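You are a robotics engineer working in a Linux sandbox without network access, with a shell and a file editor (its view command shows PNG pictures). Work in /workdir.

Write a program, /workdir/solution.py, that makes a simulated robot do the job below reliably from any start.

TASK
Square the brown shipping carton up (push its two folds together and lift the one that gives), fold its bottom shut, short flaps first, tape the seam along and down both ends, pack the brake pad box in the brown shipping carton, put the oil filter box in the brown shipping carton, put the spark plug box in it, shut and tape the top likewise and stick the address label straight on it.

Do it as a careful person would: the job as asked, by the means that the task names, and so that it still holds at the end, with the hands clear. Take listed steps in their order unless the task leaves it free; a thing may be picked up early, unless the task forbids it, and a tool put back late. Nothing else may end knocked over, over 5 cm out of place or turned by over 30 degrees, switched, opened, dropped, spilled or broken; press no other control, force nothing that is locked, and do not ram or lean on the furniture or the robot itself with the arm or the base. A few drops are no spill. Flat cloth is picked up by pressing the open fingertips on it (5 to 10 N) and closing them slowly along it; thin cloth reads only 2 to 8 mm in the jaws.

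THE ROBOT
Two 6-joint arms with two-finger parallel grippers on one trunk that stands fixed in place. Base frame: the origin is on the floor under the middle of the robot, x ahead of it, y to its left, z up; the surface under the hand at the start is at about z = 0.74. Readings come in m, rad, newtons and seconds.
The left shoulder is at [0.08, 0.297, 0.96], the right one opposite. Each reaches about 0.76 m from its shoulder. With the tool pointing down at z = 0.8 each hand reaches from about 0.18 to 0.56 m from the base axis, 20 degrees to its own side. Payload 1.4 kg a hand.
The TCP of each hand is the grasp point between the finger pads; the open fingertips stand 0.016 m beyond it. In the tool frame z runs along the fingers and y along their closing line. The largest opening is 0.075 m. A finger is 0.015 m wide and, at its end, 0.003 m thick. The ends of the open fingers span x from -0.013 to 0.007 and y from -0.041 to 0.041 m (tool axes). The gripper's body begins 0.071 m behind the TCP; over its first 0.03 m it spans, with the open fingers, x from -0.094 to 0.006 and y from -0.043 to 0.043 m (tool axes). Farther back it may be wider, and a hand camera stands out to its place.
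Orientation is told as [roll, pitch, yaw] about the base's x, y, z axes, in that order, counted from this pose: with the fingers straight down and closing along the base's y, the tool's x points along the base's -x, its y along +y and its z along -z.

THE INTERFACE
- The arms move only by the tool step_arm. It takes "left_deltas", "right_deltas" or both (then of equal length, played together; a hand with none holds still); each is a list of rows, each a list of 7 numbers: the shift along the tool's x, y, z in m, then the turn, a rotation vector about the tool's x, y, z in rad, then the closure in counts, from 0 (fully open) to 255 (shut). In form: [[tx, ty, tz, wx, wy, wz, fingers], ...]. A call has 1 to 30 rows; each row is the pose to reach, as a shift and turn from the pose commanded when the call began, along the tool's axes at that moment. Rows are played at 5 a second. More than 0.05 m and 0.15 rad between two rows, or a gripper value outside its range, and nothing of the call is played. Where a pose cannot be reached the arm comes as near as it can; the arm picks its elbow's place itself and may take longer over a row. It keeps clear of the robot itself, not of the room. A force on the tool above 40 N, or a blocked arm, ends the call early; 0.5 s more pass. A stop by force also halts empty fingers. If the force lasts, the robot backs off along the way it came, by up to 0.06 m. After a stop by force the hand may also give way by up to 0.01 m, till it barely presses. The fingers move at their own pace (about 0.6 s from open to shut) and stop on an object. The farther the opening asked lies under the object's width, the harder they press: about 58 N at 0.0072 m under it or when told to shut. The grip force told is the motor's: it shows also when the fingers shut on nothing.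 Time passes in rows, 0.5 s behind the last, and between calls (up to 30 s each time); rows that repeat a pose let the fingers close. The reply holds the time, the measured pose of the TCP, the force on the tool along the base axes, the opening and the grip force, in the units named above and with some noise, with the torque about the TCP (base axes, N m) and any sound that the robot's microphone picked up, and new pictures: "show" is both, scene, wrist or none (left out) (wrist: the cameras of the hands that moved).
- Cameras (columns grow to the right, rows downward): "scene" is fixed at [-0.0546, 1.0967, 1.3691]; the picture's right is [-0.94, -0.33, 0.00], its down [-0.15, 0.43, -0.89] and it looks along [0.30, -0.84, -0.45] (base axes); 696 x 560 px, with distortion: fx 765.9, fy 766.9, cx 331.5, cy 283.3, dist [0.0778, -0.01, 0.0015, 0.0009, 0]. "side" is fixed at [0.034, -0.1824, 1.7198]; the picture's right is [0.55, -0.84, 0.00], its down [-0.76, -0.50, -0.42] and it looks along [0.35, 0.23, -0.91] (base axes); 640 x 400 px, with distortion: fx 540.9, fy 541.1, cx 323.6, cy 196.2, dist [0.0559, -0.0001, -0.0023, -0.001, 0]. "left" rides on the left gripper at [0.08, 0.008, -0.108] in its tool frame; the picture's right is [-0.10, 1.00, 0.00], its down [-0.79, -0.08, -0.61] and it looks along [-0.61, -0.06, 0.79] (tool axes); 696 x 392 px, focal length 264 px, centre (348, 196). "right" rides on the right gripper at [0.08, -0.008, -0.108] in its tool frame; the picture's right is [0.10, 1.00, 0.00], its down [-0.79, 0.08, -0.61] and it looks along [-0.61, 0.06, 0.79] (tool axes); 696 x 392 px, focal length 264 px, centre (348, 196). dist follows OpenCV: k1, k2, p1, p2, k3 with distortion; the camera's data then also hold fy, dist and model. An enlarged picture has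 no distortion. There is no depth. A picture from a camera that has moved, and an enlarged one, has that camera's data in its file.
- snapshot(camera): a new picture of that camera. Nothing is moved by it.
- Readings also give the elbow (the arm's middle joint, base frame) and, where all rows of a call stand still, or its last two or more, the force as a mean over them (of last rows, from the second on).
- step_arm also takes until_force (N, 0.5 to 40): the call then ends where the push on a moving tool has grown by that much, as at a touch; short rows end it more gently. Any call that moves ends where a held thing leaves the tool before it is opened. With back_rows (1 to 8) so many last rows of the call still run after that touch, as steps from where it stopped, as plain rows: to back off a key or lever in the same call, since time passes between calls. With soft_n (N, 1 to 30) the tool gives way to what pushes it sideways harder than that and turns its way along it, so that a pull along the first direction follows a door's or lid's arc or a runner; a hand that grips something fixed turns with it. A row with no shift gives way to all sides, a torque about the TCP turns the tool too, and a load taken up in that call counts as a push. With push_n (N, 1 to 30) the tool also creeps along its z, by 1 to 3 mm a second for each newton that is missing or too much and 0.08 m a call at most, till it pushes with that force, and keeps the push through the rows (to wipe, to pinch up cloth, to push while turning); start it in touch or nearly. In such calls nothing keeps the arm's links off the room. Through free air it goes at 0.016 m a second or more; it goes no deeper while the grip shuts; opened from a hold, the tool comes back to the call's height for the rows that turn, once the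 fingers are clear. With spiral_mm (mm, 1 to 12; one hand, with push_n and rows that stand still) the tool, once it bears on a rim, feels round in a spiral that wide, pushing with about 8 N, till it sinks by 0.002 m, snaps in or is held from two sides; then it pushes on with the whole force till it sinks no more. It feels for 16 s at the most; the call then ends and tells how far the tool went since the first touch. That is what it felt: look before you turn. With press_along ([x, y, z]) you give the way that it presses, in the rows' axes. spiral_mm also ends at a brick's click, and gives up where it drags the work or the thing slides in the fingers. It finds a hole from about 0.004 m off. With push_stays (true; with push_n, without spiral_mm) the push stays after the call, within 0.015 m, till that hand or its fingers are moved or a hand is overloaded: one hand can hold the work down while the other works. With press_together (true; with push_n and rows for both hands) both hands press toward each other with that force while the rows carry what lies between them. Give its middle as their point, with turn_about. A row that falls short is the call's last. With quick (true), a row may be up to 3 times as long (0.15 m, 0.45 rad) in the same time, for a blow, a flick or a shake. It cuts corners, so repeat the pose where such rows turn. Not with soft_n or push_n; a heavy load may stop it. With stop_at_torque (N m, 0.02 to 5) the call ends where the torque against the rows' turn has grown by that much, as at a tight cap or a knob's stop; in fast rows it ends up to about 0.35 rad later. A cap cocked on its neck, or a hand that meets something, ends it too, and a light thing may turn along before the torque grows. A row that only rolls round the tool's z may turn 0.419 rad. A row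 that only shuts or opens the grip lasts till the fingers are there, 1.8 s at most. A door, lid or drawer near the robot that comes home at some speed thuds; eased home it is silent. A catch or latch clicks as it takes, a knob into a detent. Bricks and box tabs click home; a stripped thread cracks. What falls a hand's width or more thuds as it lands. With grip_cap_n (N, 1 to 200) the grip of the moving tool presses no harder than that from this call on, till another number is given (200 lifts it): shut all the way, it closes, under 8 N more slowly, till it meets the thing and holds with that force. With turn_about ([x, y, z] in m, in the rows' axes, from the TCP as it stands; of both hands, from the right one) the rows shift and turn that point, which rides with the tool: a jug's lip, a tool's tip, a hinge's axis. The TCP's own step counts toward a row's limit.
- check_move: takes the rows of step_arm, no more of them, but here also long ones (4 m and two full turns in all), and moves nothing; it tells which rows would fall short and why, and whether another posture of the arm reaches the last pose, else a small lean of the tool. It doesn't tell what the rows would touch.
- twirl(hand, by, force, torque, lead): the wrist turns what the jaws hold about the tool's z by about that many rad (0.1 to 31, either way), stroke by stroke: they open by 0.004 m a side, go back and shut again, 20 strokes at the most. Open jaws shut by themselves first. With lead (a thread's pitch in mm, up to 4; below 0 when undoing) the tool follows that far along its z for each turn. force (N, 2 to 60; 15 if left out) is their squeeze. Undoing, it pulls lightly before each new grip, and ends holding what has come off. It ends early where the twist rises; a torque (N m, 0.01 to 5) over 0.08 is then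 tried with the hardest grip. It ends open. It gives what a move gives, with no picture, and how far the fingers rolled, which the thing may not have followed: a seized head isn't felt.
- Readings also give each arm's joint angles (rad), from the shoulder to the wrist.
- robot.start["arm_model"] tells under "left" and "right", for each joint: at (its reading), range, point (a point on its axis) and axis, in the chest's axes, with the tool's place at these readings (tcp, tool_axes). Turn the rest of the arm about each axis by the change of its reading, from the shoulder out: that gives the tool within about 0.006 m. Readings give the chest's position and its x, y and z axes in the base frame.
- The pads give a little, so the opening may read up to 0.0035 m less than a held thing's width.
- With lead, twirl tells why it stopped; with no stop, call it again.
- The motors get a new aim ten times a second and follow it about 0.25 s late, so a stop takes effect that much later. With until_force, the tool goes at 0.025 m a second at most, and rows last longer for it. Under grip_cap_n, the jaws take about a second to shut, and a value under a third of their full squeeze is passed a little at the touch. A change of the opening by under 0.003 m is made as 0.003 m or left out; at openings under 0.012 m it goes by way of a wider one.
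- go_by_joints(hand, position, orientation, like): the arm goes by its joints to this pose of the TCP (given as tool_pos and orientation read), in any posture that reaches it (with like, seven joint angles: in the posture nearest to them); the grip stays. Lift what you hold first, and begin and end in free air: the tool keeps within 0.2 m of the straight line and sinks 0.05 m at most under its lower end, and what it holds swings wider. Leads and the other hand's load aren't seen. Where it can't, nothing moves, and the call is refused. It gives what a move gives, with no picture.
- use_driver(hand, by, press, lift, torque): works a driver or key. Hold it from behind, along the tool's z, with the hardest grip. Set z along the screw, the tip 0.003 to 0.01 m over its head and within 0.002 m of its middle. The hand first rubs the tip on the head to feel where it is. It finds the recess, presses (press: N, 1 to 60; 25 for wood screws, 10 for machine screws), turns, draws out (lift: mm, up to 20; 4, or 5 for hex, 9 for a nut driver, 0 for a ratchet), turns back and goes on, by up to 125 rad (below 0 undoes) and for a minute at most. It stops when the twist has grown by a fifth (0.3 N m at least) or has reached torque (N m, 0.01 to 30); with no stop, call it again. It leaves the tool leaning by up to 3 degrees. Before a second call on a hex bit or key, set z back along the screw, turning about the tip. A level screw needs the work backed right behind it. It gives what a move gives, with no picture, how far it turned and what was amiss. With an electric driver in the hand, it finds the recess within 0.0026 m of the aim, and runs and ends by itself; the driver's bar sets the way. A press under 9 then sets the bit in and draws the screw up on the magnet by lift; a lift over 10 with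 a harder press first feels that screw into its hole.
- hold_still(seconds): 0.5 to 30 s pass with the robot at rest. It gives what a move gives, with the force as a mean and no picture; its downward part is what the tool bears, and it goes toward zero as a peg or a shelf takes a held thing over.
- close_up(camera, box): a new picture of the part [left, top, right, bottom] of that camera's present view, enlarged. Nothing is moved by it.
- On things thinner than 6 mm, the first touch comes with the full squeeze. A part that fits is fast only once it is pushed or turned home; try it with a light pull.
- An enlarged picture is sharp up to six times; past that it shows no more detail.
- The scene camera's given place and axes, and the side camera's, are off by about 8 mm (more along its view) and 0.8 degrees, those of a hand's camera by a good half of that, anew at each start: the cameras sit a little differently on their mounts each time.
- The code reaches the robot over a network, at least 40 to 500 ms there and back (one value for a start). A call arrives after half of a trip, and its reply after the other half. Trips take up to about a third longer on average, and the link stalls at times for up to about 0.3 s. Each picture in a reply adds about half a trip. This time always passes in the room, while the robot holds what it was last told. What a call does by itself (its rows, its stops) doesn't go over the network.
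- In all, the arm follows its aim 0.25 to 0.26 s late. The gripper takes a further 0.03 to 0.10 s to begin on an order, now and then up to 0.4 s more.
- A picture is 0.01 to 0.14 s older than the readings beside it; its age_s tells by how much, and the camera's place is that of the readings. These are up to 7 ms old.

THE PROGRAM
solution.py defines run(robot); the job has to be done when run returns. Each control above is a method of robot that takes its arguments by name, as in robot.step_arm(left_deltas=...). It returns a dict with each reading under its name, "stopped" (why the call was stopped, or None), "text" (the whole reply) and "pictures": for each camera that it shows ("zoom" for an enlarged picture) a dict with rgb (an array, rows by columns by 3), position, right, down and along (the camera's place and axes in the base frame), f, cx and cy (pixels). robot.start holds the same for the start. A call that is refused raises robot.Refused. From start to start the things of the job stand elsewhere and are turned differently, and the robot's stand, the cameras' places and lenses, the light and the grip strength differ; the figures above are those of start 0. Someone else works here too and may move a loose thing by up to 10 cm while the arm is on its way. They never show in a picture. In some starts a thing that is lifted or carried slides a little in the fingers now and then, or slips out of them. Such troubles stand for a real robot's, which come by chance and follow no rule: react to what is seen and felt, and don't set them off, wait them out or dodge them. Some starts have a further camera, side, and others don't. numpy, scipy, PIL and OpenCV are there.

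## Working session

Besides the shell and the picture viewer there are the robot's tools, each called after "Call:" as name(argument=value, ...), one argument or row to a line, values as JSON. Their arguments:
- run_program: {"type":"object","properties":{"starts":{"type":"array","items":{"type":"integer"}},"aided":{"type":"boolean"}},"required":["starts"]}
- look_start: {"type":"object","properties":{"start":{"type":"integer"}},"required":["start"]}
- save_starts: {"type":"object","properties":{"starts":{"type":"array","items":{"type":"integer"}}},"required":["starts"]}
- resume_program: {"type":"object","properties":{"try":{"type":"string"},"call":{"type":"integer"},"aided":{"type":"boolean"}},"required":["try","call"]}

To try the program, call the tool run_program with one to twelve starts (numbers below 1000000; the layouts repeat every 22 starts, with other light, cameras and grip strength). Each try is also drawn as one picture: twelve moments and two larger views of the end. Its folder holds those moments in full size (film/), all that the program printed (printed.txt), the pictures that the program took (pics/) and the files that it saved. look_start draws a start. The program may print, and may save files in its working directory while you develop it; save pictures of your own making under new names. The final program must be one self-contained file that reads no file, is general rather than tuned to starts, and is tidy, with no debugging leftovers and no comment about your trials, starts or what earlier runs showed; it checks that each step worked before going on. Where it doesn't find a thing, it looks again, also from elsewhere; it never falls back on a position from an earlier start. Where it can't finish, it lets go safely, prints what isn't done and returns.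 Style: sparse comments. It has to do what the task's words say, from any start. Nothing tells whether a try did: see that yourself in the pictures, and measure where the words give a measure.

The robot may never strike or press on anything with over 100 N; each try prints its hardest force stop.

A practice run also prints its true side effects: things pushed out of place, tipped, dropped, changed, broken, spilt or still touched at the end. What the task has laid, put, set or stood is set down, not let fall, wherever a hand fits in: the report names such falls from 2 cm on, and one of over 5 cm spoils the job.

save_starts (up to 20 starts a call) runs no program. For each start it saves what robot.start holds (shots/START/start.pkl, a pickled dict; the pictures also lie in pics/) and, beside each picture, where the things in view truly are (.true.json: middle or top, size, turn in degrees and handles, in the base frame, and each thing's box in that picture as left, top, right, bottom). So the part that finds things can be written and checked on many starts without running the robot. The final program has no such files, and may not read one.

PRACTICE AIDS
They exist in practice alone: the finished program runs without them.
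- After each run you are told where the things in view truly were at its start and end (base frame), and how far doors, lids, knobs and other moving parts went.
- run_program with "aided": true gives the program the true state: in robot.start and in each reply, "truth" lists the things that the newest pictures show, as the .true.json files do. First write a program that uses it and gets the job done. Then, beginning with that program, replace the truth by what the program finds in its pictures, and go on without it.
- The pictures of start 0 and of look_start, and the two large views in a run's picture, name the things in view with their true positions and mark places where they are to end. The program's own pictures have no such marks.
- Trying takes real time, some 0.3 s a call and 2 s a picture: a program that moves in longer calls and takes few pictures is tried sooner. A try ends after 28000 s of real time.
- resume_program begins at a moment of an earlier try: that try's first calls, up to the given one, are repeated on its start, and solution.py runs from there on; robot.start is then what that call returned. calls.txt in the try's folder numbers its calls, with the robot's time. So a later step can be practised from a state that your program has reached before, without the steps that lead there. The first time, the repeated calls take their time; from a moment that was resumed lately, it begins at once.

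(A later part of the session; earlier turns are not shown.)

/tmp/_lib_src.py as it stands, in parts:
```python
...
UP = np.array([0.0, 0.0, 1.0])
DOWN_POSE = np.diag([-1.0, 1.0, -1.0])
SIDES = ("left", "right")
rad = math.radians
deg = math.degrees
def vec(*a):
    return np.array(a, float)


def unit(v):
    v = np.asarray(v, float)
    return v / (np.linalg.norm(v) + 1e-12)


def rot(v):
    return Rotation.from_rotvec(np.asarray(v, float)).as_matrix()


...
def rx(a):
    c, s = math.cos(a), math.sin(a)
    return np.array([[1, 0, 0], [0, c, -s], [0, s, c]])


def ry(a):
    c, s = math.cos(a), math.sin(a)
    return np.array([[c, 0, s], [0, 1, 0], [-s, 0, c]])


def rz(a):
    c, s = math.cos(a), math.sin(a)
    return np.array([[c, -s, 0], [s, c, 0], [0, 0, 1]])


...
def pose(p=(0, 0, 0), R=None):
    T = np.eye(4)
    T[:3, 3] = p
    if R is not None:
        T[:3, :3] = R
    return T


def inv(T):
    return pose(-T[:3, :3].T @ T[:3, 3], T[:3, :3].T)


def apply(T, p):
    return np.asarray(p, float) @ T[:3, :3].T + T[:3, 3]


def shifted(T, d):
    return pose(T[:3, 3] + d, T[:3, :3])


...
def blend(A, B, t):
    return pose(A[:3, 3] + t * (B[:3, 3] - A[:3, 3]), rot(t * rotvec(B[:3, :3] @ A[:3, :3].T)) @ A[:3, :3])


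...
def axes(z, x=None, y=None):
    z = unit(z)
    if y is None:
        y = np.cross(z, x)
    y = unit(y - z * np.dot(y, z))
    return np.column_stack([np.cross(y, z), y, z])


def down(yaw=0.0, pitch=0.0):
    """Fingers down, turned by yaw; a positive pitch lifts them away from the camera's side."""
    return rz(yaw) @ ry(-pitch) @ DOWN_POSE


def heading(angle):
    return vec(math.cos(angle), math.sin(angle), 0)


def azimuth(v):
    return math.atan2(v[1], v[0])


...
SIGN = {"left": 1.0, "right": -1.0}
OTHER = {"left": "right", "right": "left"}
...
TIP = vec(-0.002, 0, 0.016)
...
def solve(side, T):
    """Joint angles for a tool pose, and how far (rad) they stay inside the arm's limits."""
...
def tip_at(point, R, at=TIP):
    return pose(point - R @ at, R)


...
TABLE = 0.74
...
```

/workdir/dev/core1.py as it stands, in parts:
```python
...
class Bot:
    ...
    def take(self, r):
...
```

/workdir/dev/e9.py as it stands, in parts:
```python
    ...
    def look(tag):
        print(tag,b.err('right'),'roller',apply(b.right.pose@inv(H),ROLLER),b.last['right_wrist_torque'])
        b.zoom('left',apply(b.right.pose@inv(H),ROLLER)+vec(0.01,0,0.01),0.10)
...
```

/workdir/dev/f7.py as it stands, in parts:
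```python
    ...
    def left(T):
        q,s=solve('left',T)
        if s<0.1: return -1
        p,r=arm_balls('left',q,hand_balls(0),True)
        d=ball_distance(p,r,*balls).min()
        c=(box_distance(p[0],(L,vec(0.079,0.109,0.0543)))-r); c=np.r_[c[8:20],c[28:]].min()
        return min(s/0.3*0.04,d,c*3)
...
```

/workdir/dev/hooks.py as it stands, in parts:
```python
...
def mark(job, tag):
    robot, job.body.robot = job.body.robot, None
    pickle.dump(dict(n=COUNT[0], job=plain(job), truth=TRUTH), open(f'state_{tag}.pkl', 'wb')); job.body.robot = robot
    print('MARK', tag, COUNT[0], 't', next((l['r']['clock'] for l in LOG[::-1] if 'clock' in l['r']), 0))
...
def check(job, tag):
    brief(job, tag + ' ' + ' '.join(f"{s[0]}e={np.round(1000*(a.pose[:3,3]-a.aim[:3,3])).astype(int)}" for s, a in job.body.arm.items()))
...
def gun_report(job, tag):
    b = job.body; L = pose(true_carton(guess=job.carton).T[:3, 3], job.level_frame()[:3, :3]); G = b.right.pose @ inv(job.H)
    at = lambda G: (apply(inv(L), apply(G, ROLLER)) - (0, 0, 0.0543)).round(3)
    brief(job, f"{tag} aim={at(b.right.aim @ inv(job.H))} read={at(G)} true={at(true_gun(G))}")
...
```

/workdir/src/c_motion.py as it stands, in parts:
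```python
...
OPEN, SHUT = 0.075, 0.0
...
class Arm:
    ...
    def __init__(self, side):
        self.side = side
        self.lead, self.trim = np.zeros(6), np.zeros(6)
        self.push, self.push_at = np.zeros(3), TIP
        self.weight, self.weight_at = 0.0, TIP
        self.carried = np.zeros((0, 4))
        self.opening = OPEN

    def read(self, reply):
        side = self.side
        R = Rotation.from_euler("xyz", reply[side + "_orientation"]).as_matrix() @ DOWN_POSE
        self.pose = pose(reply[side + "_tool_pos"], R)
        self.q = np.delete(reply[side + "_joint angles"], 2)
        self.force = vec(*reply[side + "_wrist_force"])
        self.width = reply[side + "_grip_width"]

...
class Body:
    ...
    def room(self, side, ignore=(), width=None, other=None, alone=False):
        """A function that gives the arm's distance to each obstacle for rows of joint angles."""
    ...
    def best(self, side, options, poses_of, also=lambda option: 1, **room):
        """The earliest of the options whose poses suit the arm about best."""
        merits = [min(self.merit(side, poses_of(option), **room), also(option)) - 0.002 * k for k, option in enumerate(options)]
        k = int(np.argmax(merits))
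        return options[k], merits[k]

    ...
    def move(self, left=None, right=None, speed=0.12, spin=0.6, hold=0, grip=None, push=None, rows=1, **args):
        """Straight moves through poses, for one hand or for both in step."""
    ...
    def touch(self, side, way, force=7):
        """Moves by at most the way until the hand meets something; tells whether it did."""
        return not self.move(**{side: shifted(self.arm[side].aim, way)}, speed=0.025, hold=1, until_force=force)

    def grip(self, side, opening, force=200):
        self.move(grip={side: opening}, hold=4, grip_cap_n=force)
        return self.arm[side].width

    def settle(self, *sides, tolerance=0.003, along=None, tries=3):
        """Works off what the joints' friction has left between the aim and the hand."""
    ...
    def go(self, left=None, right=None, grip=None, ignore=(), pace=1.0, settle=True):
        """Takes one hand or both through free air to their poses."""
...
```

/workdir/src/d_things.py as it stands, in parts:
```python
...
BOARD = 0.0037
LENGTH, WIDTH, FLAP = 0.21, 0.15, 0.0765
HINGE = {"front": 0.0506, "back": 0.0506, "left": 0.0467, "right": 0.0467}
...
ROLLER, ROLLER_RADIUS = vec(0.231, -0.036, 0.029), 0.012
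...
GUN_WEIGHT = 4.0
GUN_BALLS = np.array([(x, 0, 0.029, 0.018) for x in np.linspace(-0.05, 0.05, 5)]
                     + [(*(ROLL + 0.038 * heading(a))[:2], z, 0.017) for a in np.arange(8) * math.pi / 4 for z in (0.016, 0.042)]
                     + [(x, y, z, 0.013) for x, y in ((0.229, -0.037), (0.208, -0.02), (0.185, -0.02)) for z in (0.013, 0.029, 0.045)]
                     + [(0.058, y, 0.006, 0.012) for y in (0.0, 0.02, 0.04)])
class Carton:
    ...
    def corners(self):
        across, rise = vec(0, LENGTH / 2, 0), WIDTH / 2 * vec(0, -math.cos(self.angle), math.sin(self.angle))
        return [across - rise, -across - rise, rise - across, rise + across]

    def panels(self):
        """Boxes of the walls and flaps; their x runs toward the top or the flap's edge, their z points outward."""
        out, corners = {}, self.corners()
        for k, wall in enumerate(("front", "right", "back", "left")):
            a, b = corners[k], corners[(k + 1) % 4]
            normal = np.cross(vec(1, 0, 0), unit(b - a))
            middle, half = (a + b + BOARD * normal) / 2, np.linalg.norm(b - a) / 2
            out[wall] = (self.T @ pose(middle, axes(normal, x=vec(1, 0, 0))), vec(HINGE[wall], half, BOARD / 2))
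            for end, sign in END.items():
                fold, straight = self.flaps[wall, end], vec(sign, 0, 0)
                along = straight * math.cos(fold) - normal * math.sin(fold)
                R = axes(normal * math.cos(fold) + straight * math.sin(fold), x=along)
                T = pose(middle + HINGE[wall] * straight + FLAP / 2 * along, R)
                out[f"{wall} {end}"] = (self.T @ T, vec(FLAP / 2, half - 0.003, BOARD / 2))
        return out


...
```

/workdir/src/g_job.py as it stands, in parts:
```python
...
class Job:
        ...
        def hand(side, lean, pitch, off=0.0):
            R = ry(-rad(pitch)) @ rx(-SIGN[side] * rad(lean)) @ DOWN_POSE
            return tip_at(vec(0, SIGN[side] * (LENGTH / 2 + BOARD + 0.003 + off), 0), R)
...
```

```bash
cd /workdir && mkdir -p tmp/old && mv src/g_job.py tmp/old/ && python3 - <<'EOF'
s=open('src/d_things.py').read()
s=s.replace('''    def panels(self):''','''    def level(self):
        """The frame in the middle with y toward the left wall and z up."""
        return pose(self.T[:3, 3], rz(azimuth(self.T[:3, 1]) - math.pi / 2))

    def floor(self):
        """The frame on the table under the middle of the lying carton's front wall."""
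        middle = apply(self.T, sum(self.corners()[:2]) / 2)
        return pose((*middle[:2], TABLE), self.level()[:3, :3])

    def upper_end(self):
        return "top" if self.T[2, 0] > 0 else "bottom"

    def panels(self):''')
s=s.replace('''END = {''','''LID = HINGE["front"] + BOARD
END = {''')
open('src/d_things.py','w').write(s)
EOF
cat > src/h_move.py <<'EOF'


# ---------------------------------------------------------------- moving the carton

STILL = np.zeros(3)
SLACK = dict.fromkeys(SIDES, STILL)
FISTS = dict.fromkeys(SIDES, SHUT)


def leaning(R, toward, angle):
    """The orientation with the hand leant over toward a level direction."""
    return rot(angle * np.cross(UP, toward)) @ R


class Worker:
    def __init__(self, body, eyes):
        self.body, self.eyes = body, eyes

    @property
    def carton(self):
        return self.eyes.carton


class Mover(Worker):
    PINCHES = [(lean, pitch) for lean in (38, 45, 52) for pitch in (55, 45, 65, 35, 75, 25, 15)]

    @staticmethod
    def pinching(side, lean, pitch, off=0.0):
        R = ry(-rad(pitch)) @ rx(-SIGN[side] * rad(lean)) @ DOWN_POSE
        return tip_at(vec(0, SIGN[side] * (LENGTH / 2 + BOARD + 0.003 + off), 0), R)

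    def best_pinch(self, side, frames, ignore=()):
        return self.body.best(side, self.PINCHES, lambda o: [F @ self.pinching(side, *o, 0.01) for F in frames],
                              ignore=("carton", *ignore), width=0)

    def carry(self, frames, force=8):
        """Pinches the carton's end walls and takes its level frame through the given poses."""
        body, L = self.body, frames[0]
        chosen = {side: self.best_pinch(side, frames) for side in SIDES}
        print(chosen)  # dev
        extra = 0.0

        def hands(Fs, off=0.0):
            return {side: [F @ self.pinching(side, *chosen[side][0], off + extra) for F in Fs] for side in SIDES}

        def squeeze(F):
            return {side: -SIGN[side] * force * F[:3, 1] for side in SIDES}
        body.go(**{side: T[0] for side, T in hands([L], 0.025).items()}, grip=FISTS)
        body.move(**hands([L], -0.002), speed=0.04)
        body.move(**hands([L]), push=squeeze(L), rows=3, hold=1)
        self.check('pinched')
        extra = sum(SIGN[side] * (arm.tip - apply(arm.aim, TIP)) @ L[:3, 1] for side, arm in body.arm.items()) / 2
        body.move(**hands([L]))
        body.move(**hands(frames[1:-1]), push=squeeze(frames[-1]), speed=0.1)
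        self.check('carried')
        body.move(**hands(frames[-1:]), speed=0.05, hold=1)
        body.move(**hands(frames[-1:], 0.002), push=SLACK, rows=3)
        body.move(**hands(frames[-1:], 0.03), speed=0.08)
        self.check('released')
        self.carton.T = frames[-1] @ inv(L) @ self.carton.T
        self.eyes.note()

    def turn(self, spot, height):
        """Turns the carton's near side up and sets it down with its middle at this height."""
        L = self.carton.level()
        goal, top = shifted(spot, height * UP), TABLE + 0.17
        frames = [L, pose((*L[:2, 3], top - 0.02), L[:3, :3] @ ry(rad(8)))]
        frames += [pose((*blend(L, goal, t)[:2, 3], top), blend(L, goal, t)[:3, :3] @ ry(rad(90 * t))) for t in (0.25, 0.5, 0.75, 1)]
        self.carry(frames + [goal @ pose(R=ry(rad(90)))])

    def place(self, spot):
        L = self.carton.level()
        goal = pose((*spot[:2, 3], L[2, 3]), spot[:3, :3])
        self.carry([L] + [shifted(blend(L, goal, t), 0.018 * UP) for t in (0, 0.25, 0.5, 0.75, 1)] + [goal])

    def slide_flat(self, target):
        """Drags the flat carton under both hands' fingertips until its floor frame is the target."""
        body, B = self.body, self.carton.floor()
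        tips, pulls = {}, {}
        for side, spot in (("left", vec(0, 0.06, 0.011)), ("right", vec(0, -0.17, 0.011))):
            ends = apply(B, spot), apply(target, spot)
            options = [down(yaw, pitch) for pitch in (0.2, 0.5, 0) for yaw in (0, 0.4, -0.4)]
            R, _ = body.best(side, options, lambda R: [tip_at(p + 0.03 * UP, R) for p in ends], ignore=("carton",), width=0)
            tips[side], pulls[side] = tip_at(ends[0], R), ends[1] - ends[0]
        body.go(*(shifted(tips[side], 0.025 * UP) for side in SIDES), grip=FISTS)
        for side in SIDES:
            body.touch(side, -0.04 * UP)
        rest = {side: body.arm[side].aim for side in SIDES}
        body.move(push={side: -3 * UP + 2.5 * unit(pulls[side]) for side in SIDES})
        body.move(*(shifted(rest[side], pulls[side]) for side in SIDES), speed=0.08, hold=1)
        body.move(*(shifted(body.arm[side].aim, 0.05 * UP) for side in SIDES), push=SLACK)
        self.carton.T = target @ inv(B) @ self.carton.T
        self.eyes.note()
EOF
cat > src/i_fold.py <<'EOF'


# ---------------------------------------------------------------- squaring and folding

class Folder(Worker):
    @staticmethod
    def on_fold(B, angle):
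        """The right hand with its fingertips on the fold between the right and back walls, at this wall angle."""
        R = rx(rad(np.interp(deg(angle), (0, 90, 150), (28, 35, 15)))) @ down(0, rad(15))
        return B @ tip_at(vec(0, -LENGTH / 2 - WIDTH * math.cos(angle), BOARD + WIDTH * math.sin(angle)), R, TIP + (0, 0.003, 0))

    def bend(self, B, start, end, along, backstop=False, speed=0.07):
        """Carries the fold along its arc, bearing on the right wall toward its hinge."""
        wall = B[:3, :3] @ vec(0, -math.cos(end), math.sin(end))
        across = B[:3, :3] @ vec(0, math.sin(end), math.cos(end))
        push = {"right": -along * wall + (3.5 * min(1.0, end) if end > start else 0) * across}
        if backstop:
            push["left"] = -0.8 * (push["right"] @ B[:3, 1]) * B[:3, 1] - 3 * UP
        angles = np.linspace(start, end, 2 + int(abs(end - start) / 0.15))[1:]
        return self.body.move(right=[self.on_fold(B, a) for a in angles], push=push, speed=speed)

    def open_carton(self):
        """Pushes the two folds together and lifts the right one until the walls stand upright."""
        body, B = self.body, self.carton.floor()
        y = B[:3, 1]
        stop = B @ tip_at(vec(0, LENGTH / 2 + 0.014, 0), rx(rad(-28)) @ down(0, rad(15)))
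        beside = shifted(self.on_fold(B, rad(2)), -0.016 * y)
        body.go(shifted(stop, 0.035 * UP), shifted(beside, 0.03 * UP), grip=FISTS)
        body.move(shifted(stop, 0.018 * UP), shifted(beside, 0.01 * UP), speed=0.05)
        for side in SIDES:
            body.touch(side, -0.03 * UP)
        lift = body.right.tip[2] + 0.0058 - apply(beside, TIP)[2]
        B = shifted(B, (apply(inv(B), body.left.tip)[1] - 0.003 - LENGTH / 2) * y + lift * UP)
        hook = self.on_fold(B, rad(2))
        body.move(right=[shifted(beside, lift * UP), shifted(hook, -0.002 * y)], push={"left": -3 * UP}, speed=0.03)
        body.move(right=shifted(hook, -0.007 * y), speed=0.03, hold=1)
        body.settle("right", tolerance=0.0012, along=UP, tries=5)
        self.bend(B, rad(2), rad(2), 10, True)
        angle = rad(2)
        for end, along, speed in ((8, 26, 0.02), (25, 15, 0.04), (60, 12, 0.07), (90, 9, 0.07)):
            self.bend(B, angle, rad(end), along, True, speed)
            angle = rad(end)
            self.check(f'arc {end}')
        body.move(left=[shifted(stop, 0.02 * y + 0.02 * UP), shifted(stop, 0.17 * y + 0.16 * UP)], push={"left": STILL}, speed=0.2)
        return B

    def overbend(self, B):
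        """Bends the walls well past upright, so that they spring back to about square."""
        body = self.body
        self.bend(B, rad(90), rad(115), 8)
        self.bend(B, rad(115), rad(146), 4)
        body.move(right=body.right.aim, hold=2)
        self.check('bent')
        self.bend(B, rad(146), rad(90), 2, speed=0.1)
        body.move(right=shifted(body.right.aim, 0.04 * UP - 0.02 * B[:3, 1]), push={"right": STILL})
        self.check('free')

    @staticmethod
    def on_short_flap(L, side, angle, face=1, radius=0.055):
        """Fingertips on a short flap's outer face, or with a face of -1 on its inner one."""
        s, degrees = SIGN[side], deg(angle)
        roll = np.interp(degrees, (-50, 0, 100, 140), (40, 20, 20, 3)) if face > 0 else np.interp(degrees, (-50, 0), (10, 2))
        inward, outward = vec(0, -s * math.sin(angle), math.cos(angle)), vec(0, s * math.cos(angle), math.sin(angle))
        point = vec(-0.026, s * (LENGTH + BOARD) / 2, HINGE[side]) + radius * inward + face * (BOARD / 2 + 0.002) * outward
        return L @ tip_at(point, rx(-s * rad(roll)) @ down(0, rad(np.interp(degrees, (90, 130), (15, 0)))))

    def sweep(self, L, start, end, face=1, **args):
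        angles = np.radians(np.linspace(start, end, 2 + int(abs(end - start) / 15)))
        self.body.move(**{side: [self.on_short_flap(L, side, a, face) for a in angles] for side in SIDES}, **args)

    def fold_short(self):
        """Both hands fold the short flaps far enough in that they stay level."""
        body, L = self.body, self.carton.level()
        start = deg(min(self.carton.flaps[side, self.carton.upper_end()] for side in SIDES))
        body.go(**{side: self.on_short_flap(L, side, rad(start - 22)) for side in SIDES}, grip=FISTS)
        self.sweep(L, start - 15, 90, speed=0.07)
        self.check('level')
        self.sweep(L, 90, 152, speed=0.06, hold=25)
        self.check('folded')
        self.sweep(L, 152, 30, speed=0.12)
        self.check('back')

    def spread_short(self):
        """Bends the short flaps outward to make room for a hand."""
        body, L = self.body, self.carton.level()
        inside = {side: self.on_short_flap(L, side, rad(22), -1) for side in SIDES}
        body.go(**{side: shifted(T, 0.06 * UP) for side, T in inside.items()}, grip=FISTS)
        body.move(**inside, speed=0.08)
        self.sweep(L, 10, -75, -1, speed=0.06, hold=15)
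        self.check('spread')
        self.sweep(L, -75, -5, -1, speed=0.12)
        body.move(**{side: shifted(arm.aim, 0.04 * UP) for side, arm in body.arm.items()})
        self.check('back')

    def fold_long(self, side):
        """One hand folds the long flap on its side while the other bears against the opposite wall."""
        body, L, mate = self.body, self.carton.level(), OTHER[side]
        out, half = vec(SIGN[side], 0, 0), (WIDTH + BOARD) / 2
        hinge = half * out + HINGE["front"] * UP

        def facing(a):
            return out * math.cos(a) + UP * math.sin(a)

        def on_flap(a, R, off=0.0):
            radius = np.interp(deg(a), (50, 90), (0.063, 0.053))
            return L @ tip_at(hinge + radius * facing(a + math.pi / 2) + (0.004 + off) * facing(a), R)

        def on_wall(R, off=0.0):
            return L @ tip_at(0.034 * UP - (half + 0.004 + off) * out, R)

        def options(away):
            return [leaning(down(rad(yaw), rad(pitch)), away, rad(lean))
                    for yaw in (0, -90, -110, -130) for lean in (20, 0, 35) for pitch in (15, 40, 55)]
        R, m = body.best(side, options(out), lambda R: [on_flap(0, R, 0.028)], width=0,
                         also=lambda R: body.merit(side, [on_flap(a, R) for a in np.radians([0, 45, 90])], ("carton",), 0))
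        Rb, mb = body.best(mate, options(-out), lambda R: [on_wall(R, 0.028)], width=0,
                           also=lambda R: body.merit(mate, [on_wall(R)], ("carton",), 0))
        print(side, R[:, 2], m, Rb[:, 2], mb)  # dev
        body.go(**{side: on_flap(0, R, 0.022), mate: on_wall(Rb, 0.022)}, grip=FISTS)
        body.move(**{side: on_flap(0, R), mate: on_wall(Rb)}, speed=0.05)
        angle, force = 0.0, 7.0
        for _ in range(12):
            aim = min(math.pi / 2, angle + rad(20))
            push = -force * L[:3, :3] @ facing(max(aim, rad(25)))
            body.move(**{side: on_flap(aim, R)}, push={side: push, mate: -push * (1, 1, 0)}, speed=0.06, hold=1, rows=2)
            give = (apply(inv(L), body.arm[mate].tip) @ out + half + 0.004) * out
            tip = apply(inv(L), body.arm[side].tip) - give - hinge
            angle = math.atan2(-tip @ out, tip[2]) + 0.004 / np.linalg.norm(tip)
            force = np.clip(force + 10 * (aim - angle - 0.03), 3, 14)
            self.check(f'fold {deg(angle):.0f} f={force:.1f} r={np.linalg.norm(tip):.3f} give={give @ out:.3f}')
            if angle > rad(80):
                break
        body.move(**{side: on_flap(math.pi / 2, R, -0.003)}, push={side: -(force + 1) * UP, mate: STILL}, hold=15)
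        body.move(**{side: [on_flap(rad(a), R, 0.004) for a in (65, 45, 25)], mate: [on_wall(Rb, 0.022)]}, push={side: STILL})
        self.check('back')
EOF
cat > src/j_tape.py <<'EOF'


# ---------------------------------------------------------------- taping

class Taper(Worker):
    GRASP = pose((0.035, 0, 0.024), down(math.pi, rad(-10)))
    HOLD = tip_at(vec(0, 0.07, LID), down(rad(-90), rad(38)))
    ANCHORS = [tip_at(vec(0.05, 0.02, LID), leaning(down(rad(spin)), heading(rad(way)), rad(lean)))
               for lean in (62, 52, 70) for way in (30, 10, 50) for spin in (-90, -135, -45)]
    # The roller's way: along the seam, over the lid, the handle's lean in degrees, and the push ahead and down.
    NEAR_END = [(-0.119, -0.047, 0, 0, 0), (-0.119, -0.047, 0, 5.5, 0), (-0.119, -0.02, 0, 5, -1), (-0.119, -0.002, 2, 3, -1),
                (-0.117, 0.016, 5, 1.5, -0.5), (-0.1, 0.015, 10, 1, 0), (-0.097, 0.012, 12, 1, 5)]
    NEAR_HALF = [(-0.07, 0.012, 15, 1, 6), (-0.04, 0.012, 15, 1, 8), (-0.01, 0.012, 15, 1, 9)]
    FAR_HALF = [(0.02, 0.012, 22, 1, 7), (0.05, 0.012, 30, 1, 7), (0.08, 0.012, 38, 1, 7), (0.096, 0.012, 42, 1, 6)]
    FAR_END = [(0.105, 0.012, 42, 1, 1), (0.124, 0.008, 42, 0.5, 0), (0.121, -0.008, 42, -3, 0.5), (0.121, -0.028, 42, -5, 1),
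               (0.121, -0.047, 42, -5, 1)]
    CUT = [(0.135, -0.047, 42, 0, 0), (0.16, -0.02, 35, 0.5, 0), (0.19, 0.02, 25, 1, 0), (0.21, 0.04, 20, 1, 0)]

    @staticmethod
    def gun_at(L, along, height, tilt, across=0.0):
        """The gun upright over the seam, with its roller here and its handle leaning ahead by the tilt."""
        R = axes(vec(-1, 0, 0), x=vec(0, -math.sin(rad(tilt)), -math.cos(rad(tilt))))
        return L @ pose(vec(across, along, LID + height), R) @ pose(-ROLLER)

    def seize(self, H):
        body, G = self.body, self.eyes.poses["gun"]
        body.go(right=shifted(G @ H, 0.06 * UP), grip={"right": 0.06})
        body.move(right=shifted(G @ H, 0.008 * UP), speed=0.08)
        body.settle("right")
        body.move(right=G @ H, speed=0.04)
        body.grip("right", SHUT)
        self.eyes.take("gun")
        self.hold(H)
        body.move(right=shifted(G @ H, 0.03 * UP), speed=0.05, hold=1)
        print('width', body.right.width)  # dev

    def hold(self, H):
        arm, self.H = self.body.right, H
        arm.carried = np.c_[apply(inv(H), GUN_BALLS[:, :3]), GUN_BALLS[:, 3]]
        arm.weight, arm.weight_at, arm.push_at = GUN_WEIGHT, apply(inv(H), (0.12, 0.015, 0.029)), apply(inv(H), ROLLER)

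    def lay(self, G):
        body, T = self.body, G @ self.H
        body.go(right=shifted(T, 0.04 * UP))
        body.move(right=shifted(T, 0.002 * UP), speed=0.04, hold=1)
        body.right.let_go()
        body.move(right=T, hold=1)
        body.grip("right", 0.06)
        body.move(right=shifted(T, 0.07 * UP))
        self.eyes.put("gun", G)

    def shift_gun(self, goal):
        body, G = self.body, self.eyes.poses["gun"]
        options = [pose((0.03, 0, 0.024), down(0, rad(p))) for p in (30, 15, 45, 0)]
        H, merit = body.best("right", options, lambda H: [shifted(F @ H, z * UP) for F in (G, goal) for z in (0, 0.07)], ignore=("gun", "table"))
        print('shift gun', merit)  # dev
        self.seize(H)
        self.lay(goal)

    def hold_flaps(self, L):
        body, T = self.body, L @ self.HOLD
        body.go(left=shifted(T, 0.06 * UP), grip={"left": OPEN})
        body.move(left=shifted(T, 0.035 * UP), speed=0.05)
        body.move(left=T, push={"left": -10 * UP}, speed=0.04, hold=1)
        body.move(push={"left": -12 * UP}, grip={"left": 0.034}, rows=3, hold=2)
        self.check('held')

    def roll(self, L, way, held=True):
        """Leads the roller along the way; a left hand that holds the carton bears against its push."""
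        body, ahead = self.body, L[:3, 1]
        for along, height, tilt, forward, downward in way:
            push = {"right": forward * ahead - downward * UP}
            if held:
                push["left"] = -12 * UP - 0.6 * forward * ahead
            body.move(right=self.gun_at(L, along, height, tilt, self.across) @ self.H, push=push, speed=0.04, hold=1, rows=2)
            self.across -= 0.7 * apply(inv(L) @ body.right.pose @ inv(self.H), ROLLER)[0]
            self.gun_report(f'{along} {height}')

    def anchor(self, L):
        """The left fingertips press the carton on the table, clear of the gun's way down the far end."""
        body = self.body
        way = [solve("right", self.gun_at(L, *row[:3]) @ self.H)[0] for row in (self.FAR_HALF[-1], self.FAR_END[-1], self.CUT[-1])]

        def clear(A):
            return min(body.room("left", ("",), 0, q)(solve("left", L @ A)[0]).min() for q in way) / 0.03
        A, merit = body.best("left", self.ANCHORS, lambda A: [shifted(L @ A, 0.03 * UP)], clear, width=0)
        print('anchor', merit, A[:3, 2])  # dev
        body.go(left=shifted(L @ A, 0.03 * UP), grip={"left": SHUT})
        body.move(left=shifted(L @ A, 0.004 * UP), speed=0.05)
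        body.move(push={"left": -12 * UP}, rows=4, hold=1)

    def tape(self):
        body, eyes = self.body, self.eyes
        self.hold_flaps(self.carton.level())
        self.seize(self.GRASP)
        body.go(right=self.gun_at(self.carton.level(), -0.16, -0.04, 0) @ self.H)
        eyes.look()
        self.hold(eyes.gun_in_hand(self.H))
        L, self.across = self.carton.level(), 0.0
        body.move(right=self.gun_at(L, -0.135, -0.047, 0) @ self.H)
        body.settle("right")
        self.mark('ready')
        self.finish_tape(L)

    def finish_tape(self, L):
        body = self.body
        self.roll(L, self.NEAR_END + self.NEAR_HALF)
        body.move(left=shifted(body.left.aim, 0.03 * UP), push={"left": STILL}, speed=0.04)
        body.move(left=shifted(body.left.aim, 0.05 * UP + 0.06 * L[:3, 1] + 0.04 * L[:3, 0]))
        body.go(left=pose((0.4, 0.45, 1.0), down(0, 0.6)))
        self.roll(L, self.FAR_HALF, held=False)
        self.anchor(L)
        self.mark('anchored')
        self.roll(L, self.FAR_END + self.CUT)
        body.move(left=shifted(body.left.aim, 0.05 * UP), push=SLACK, speed=0.06)
EOF
python3 - <<'EOF'
s=open('/workdir/src/c_motion.py').read()
s=s.replace('''        self.push, self.push_at = np.zeros(3), TIP
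        self.weight, self.weight_at = 0.0, TIP
        self.carried = np.zeros((0, 4))
        self.opening = OPEN
''','''        self.push, self.opening = np.zeros(3), OPEN
        self.let_go()

    def let_go(self):
        self.carried, self.weight, self.weight_at, self.push_at = np.zeros((0, 4)), 0.0, TIP, TIP
''')
open('/workdir/src/c_motion.py','w').write(s)
EOF
```

```text
(no output)
```

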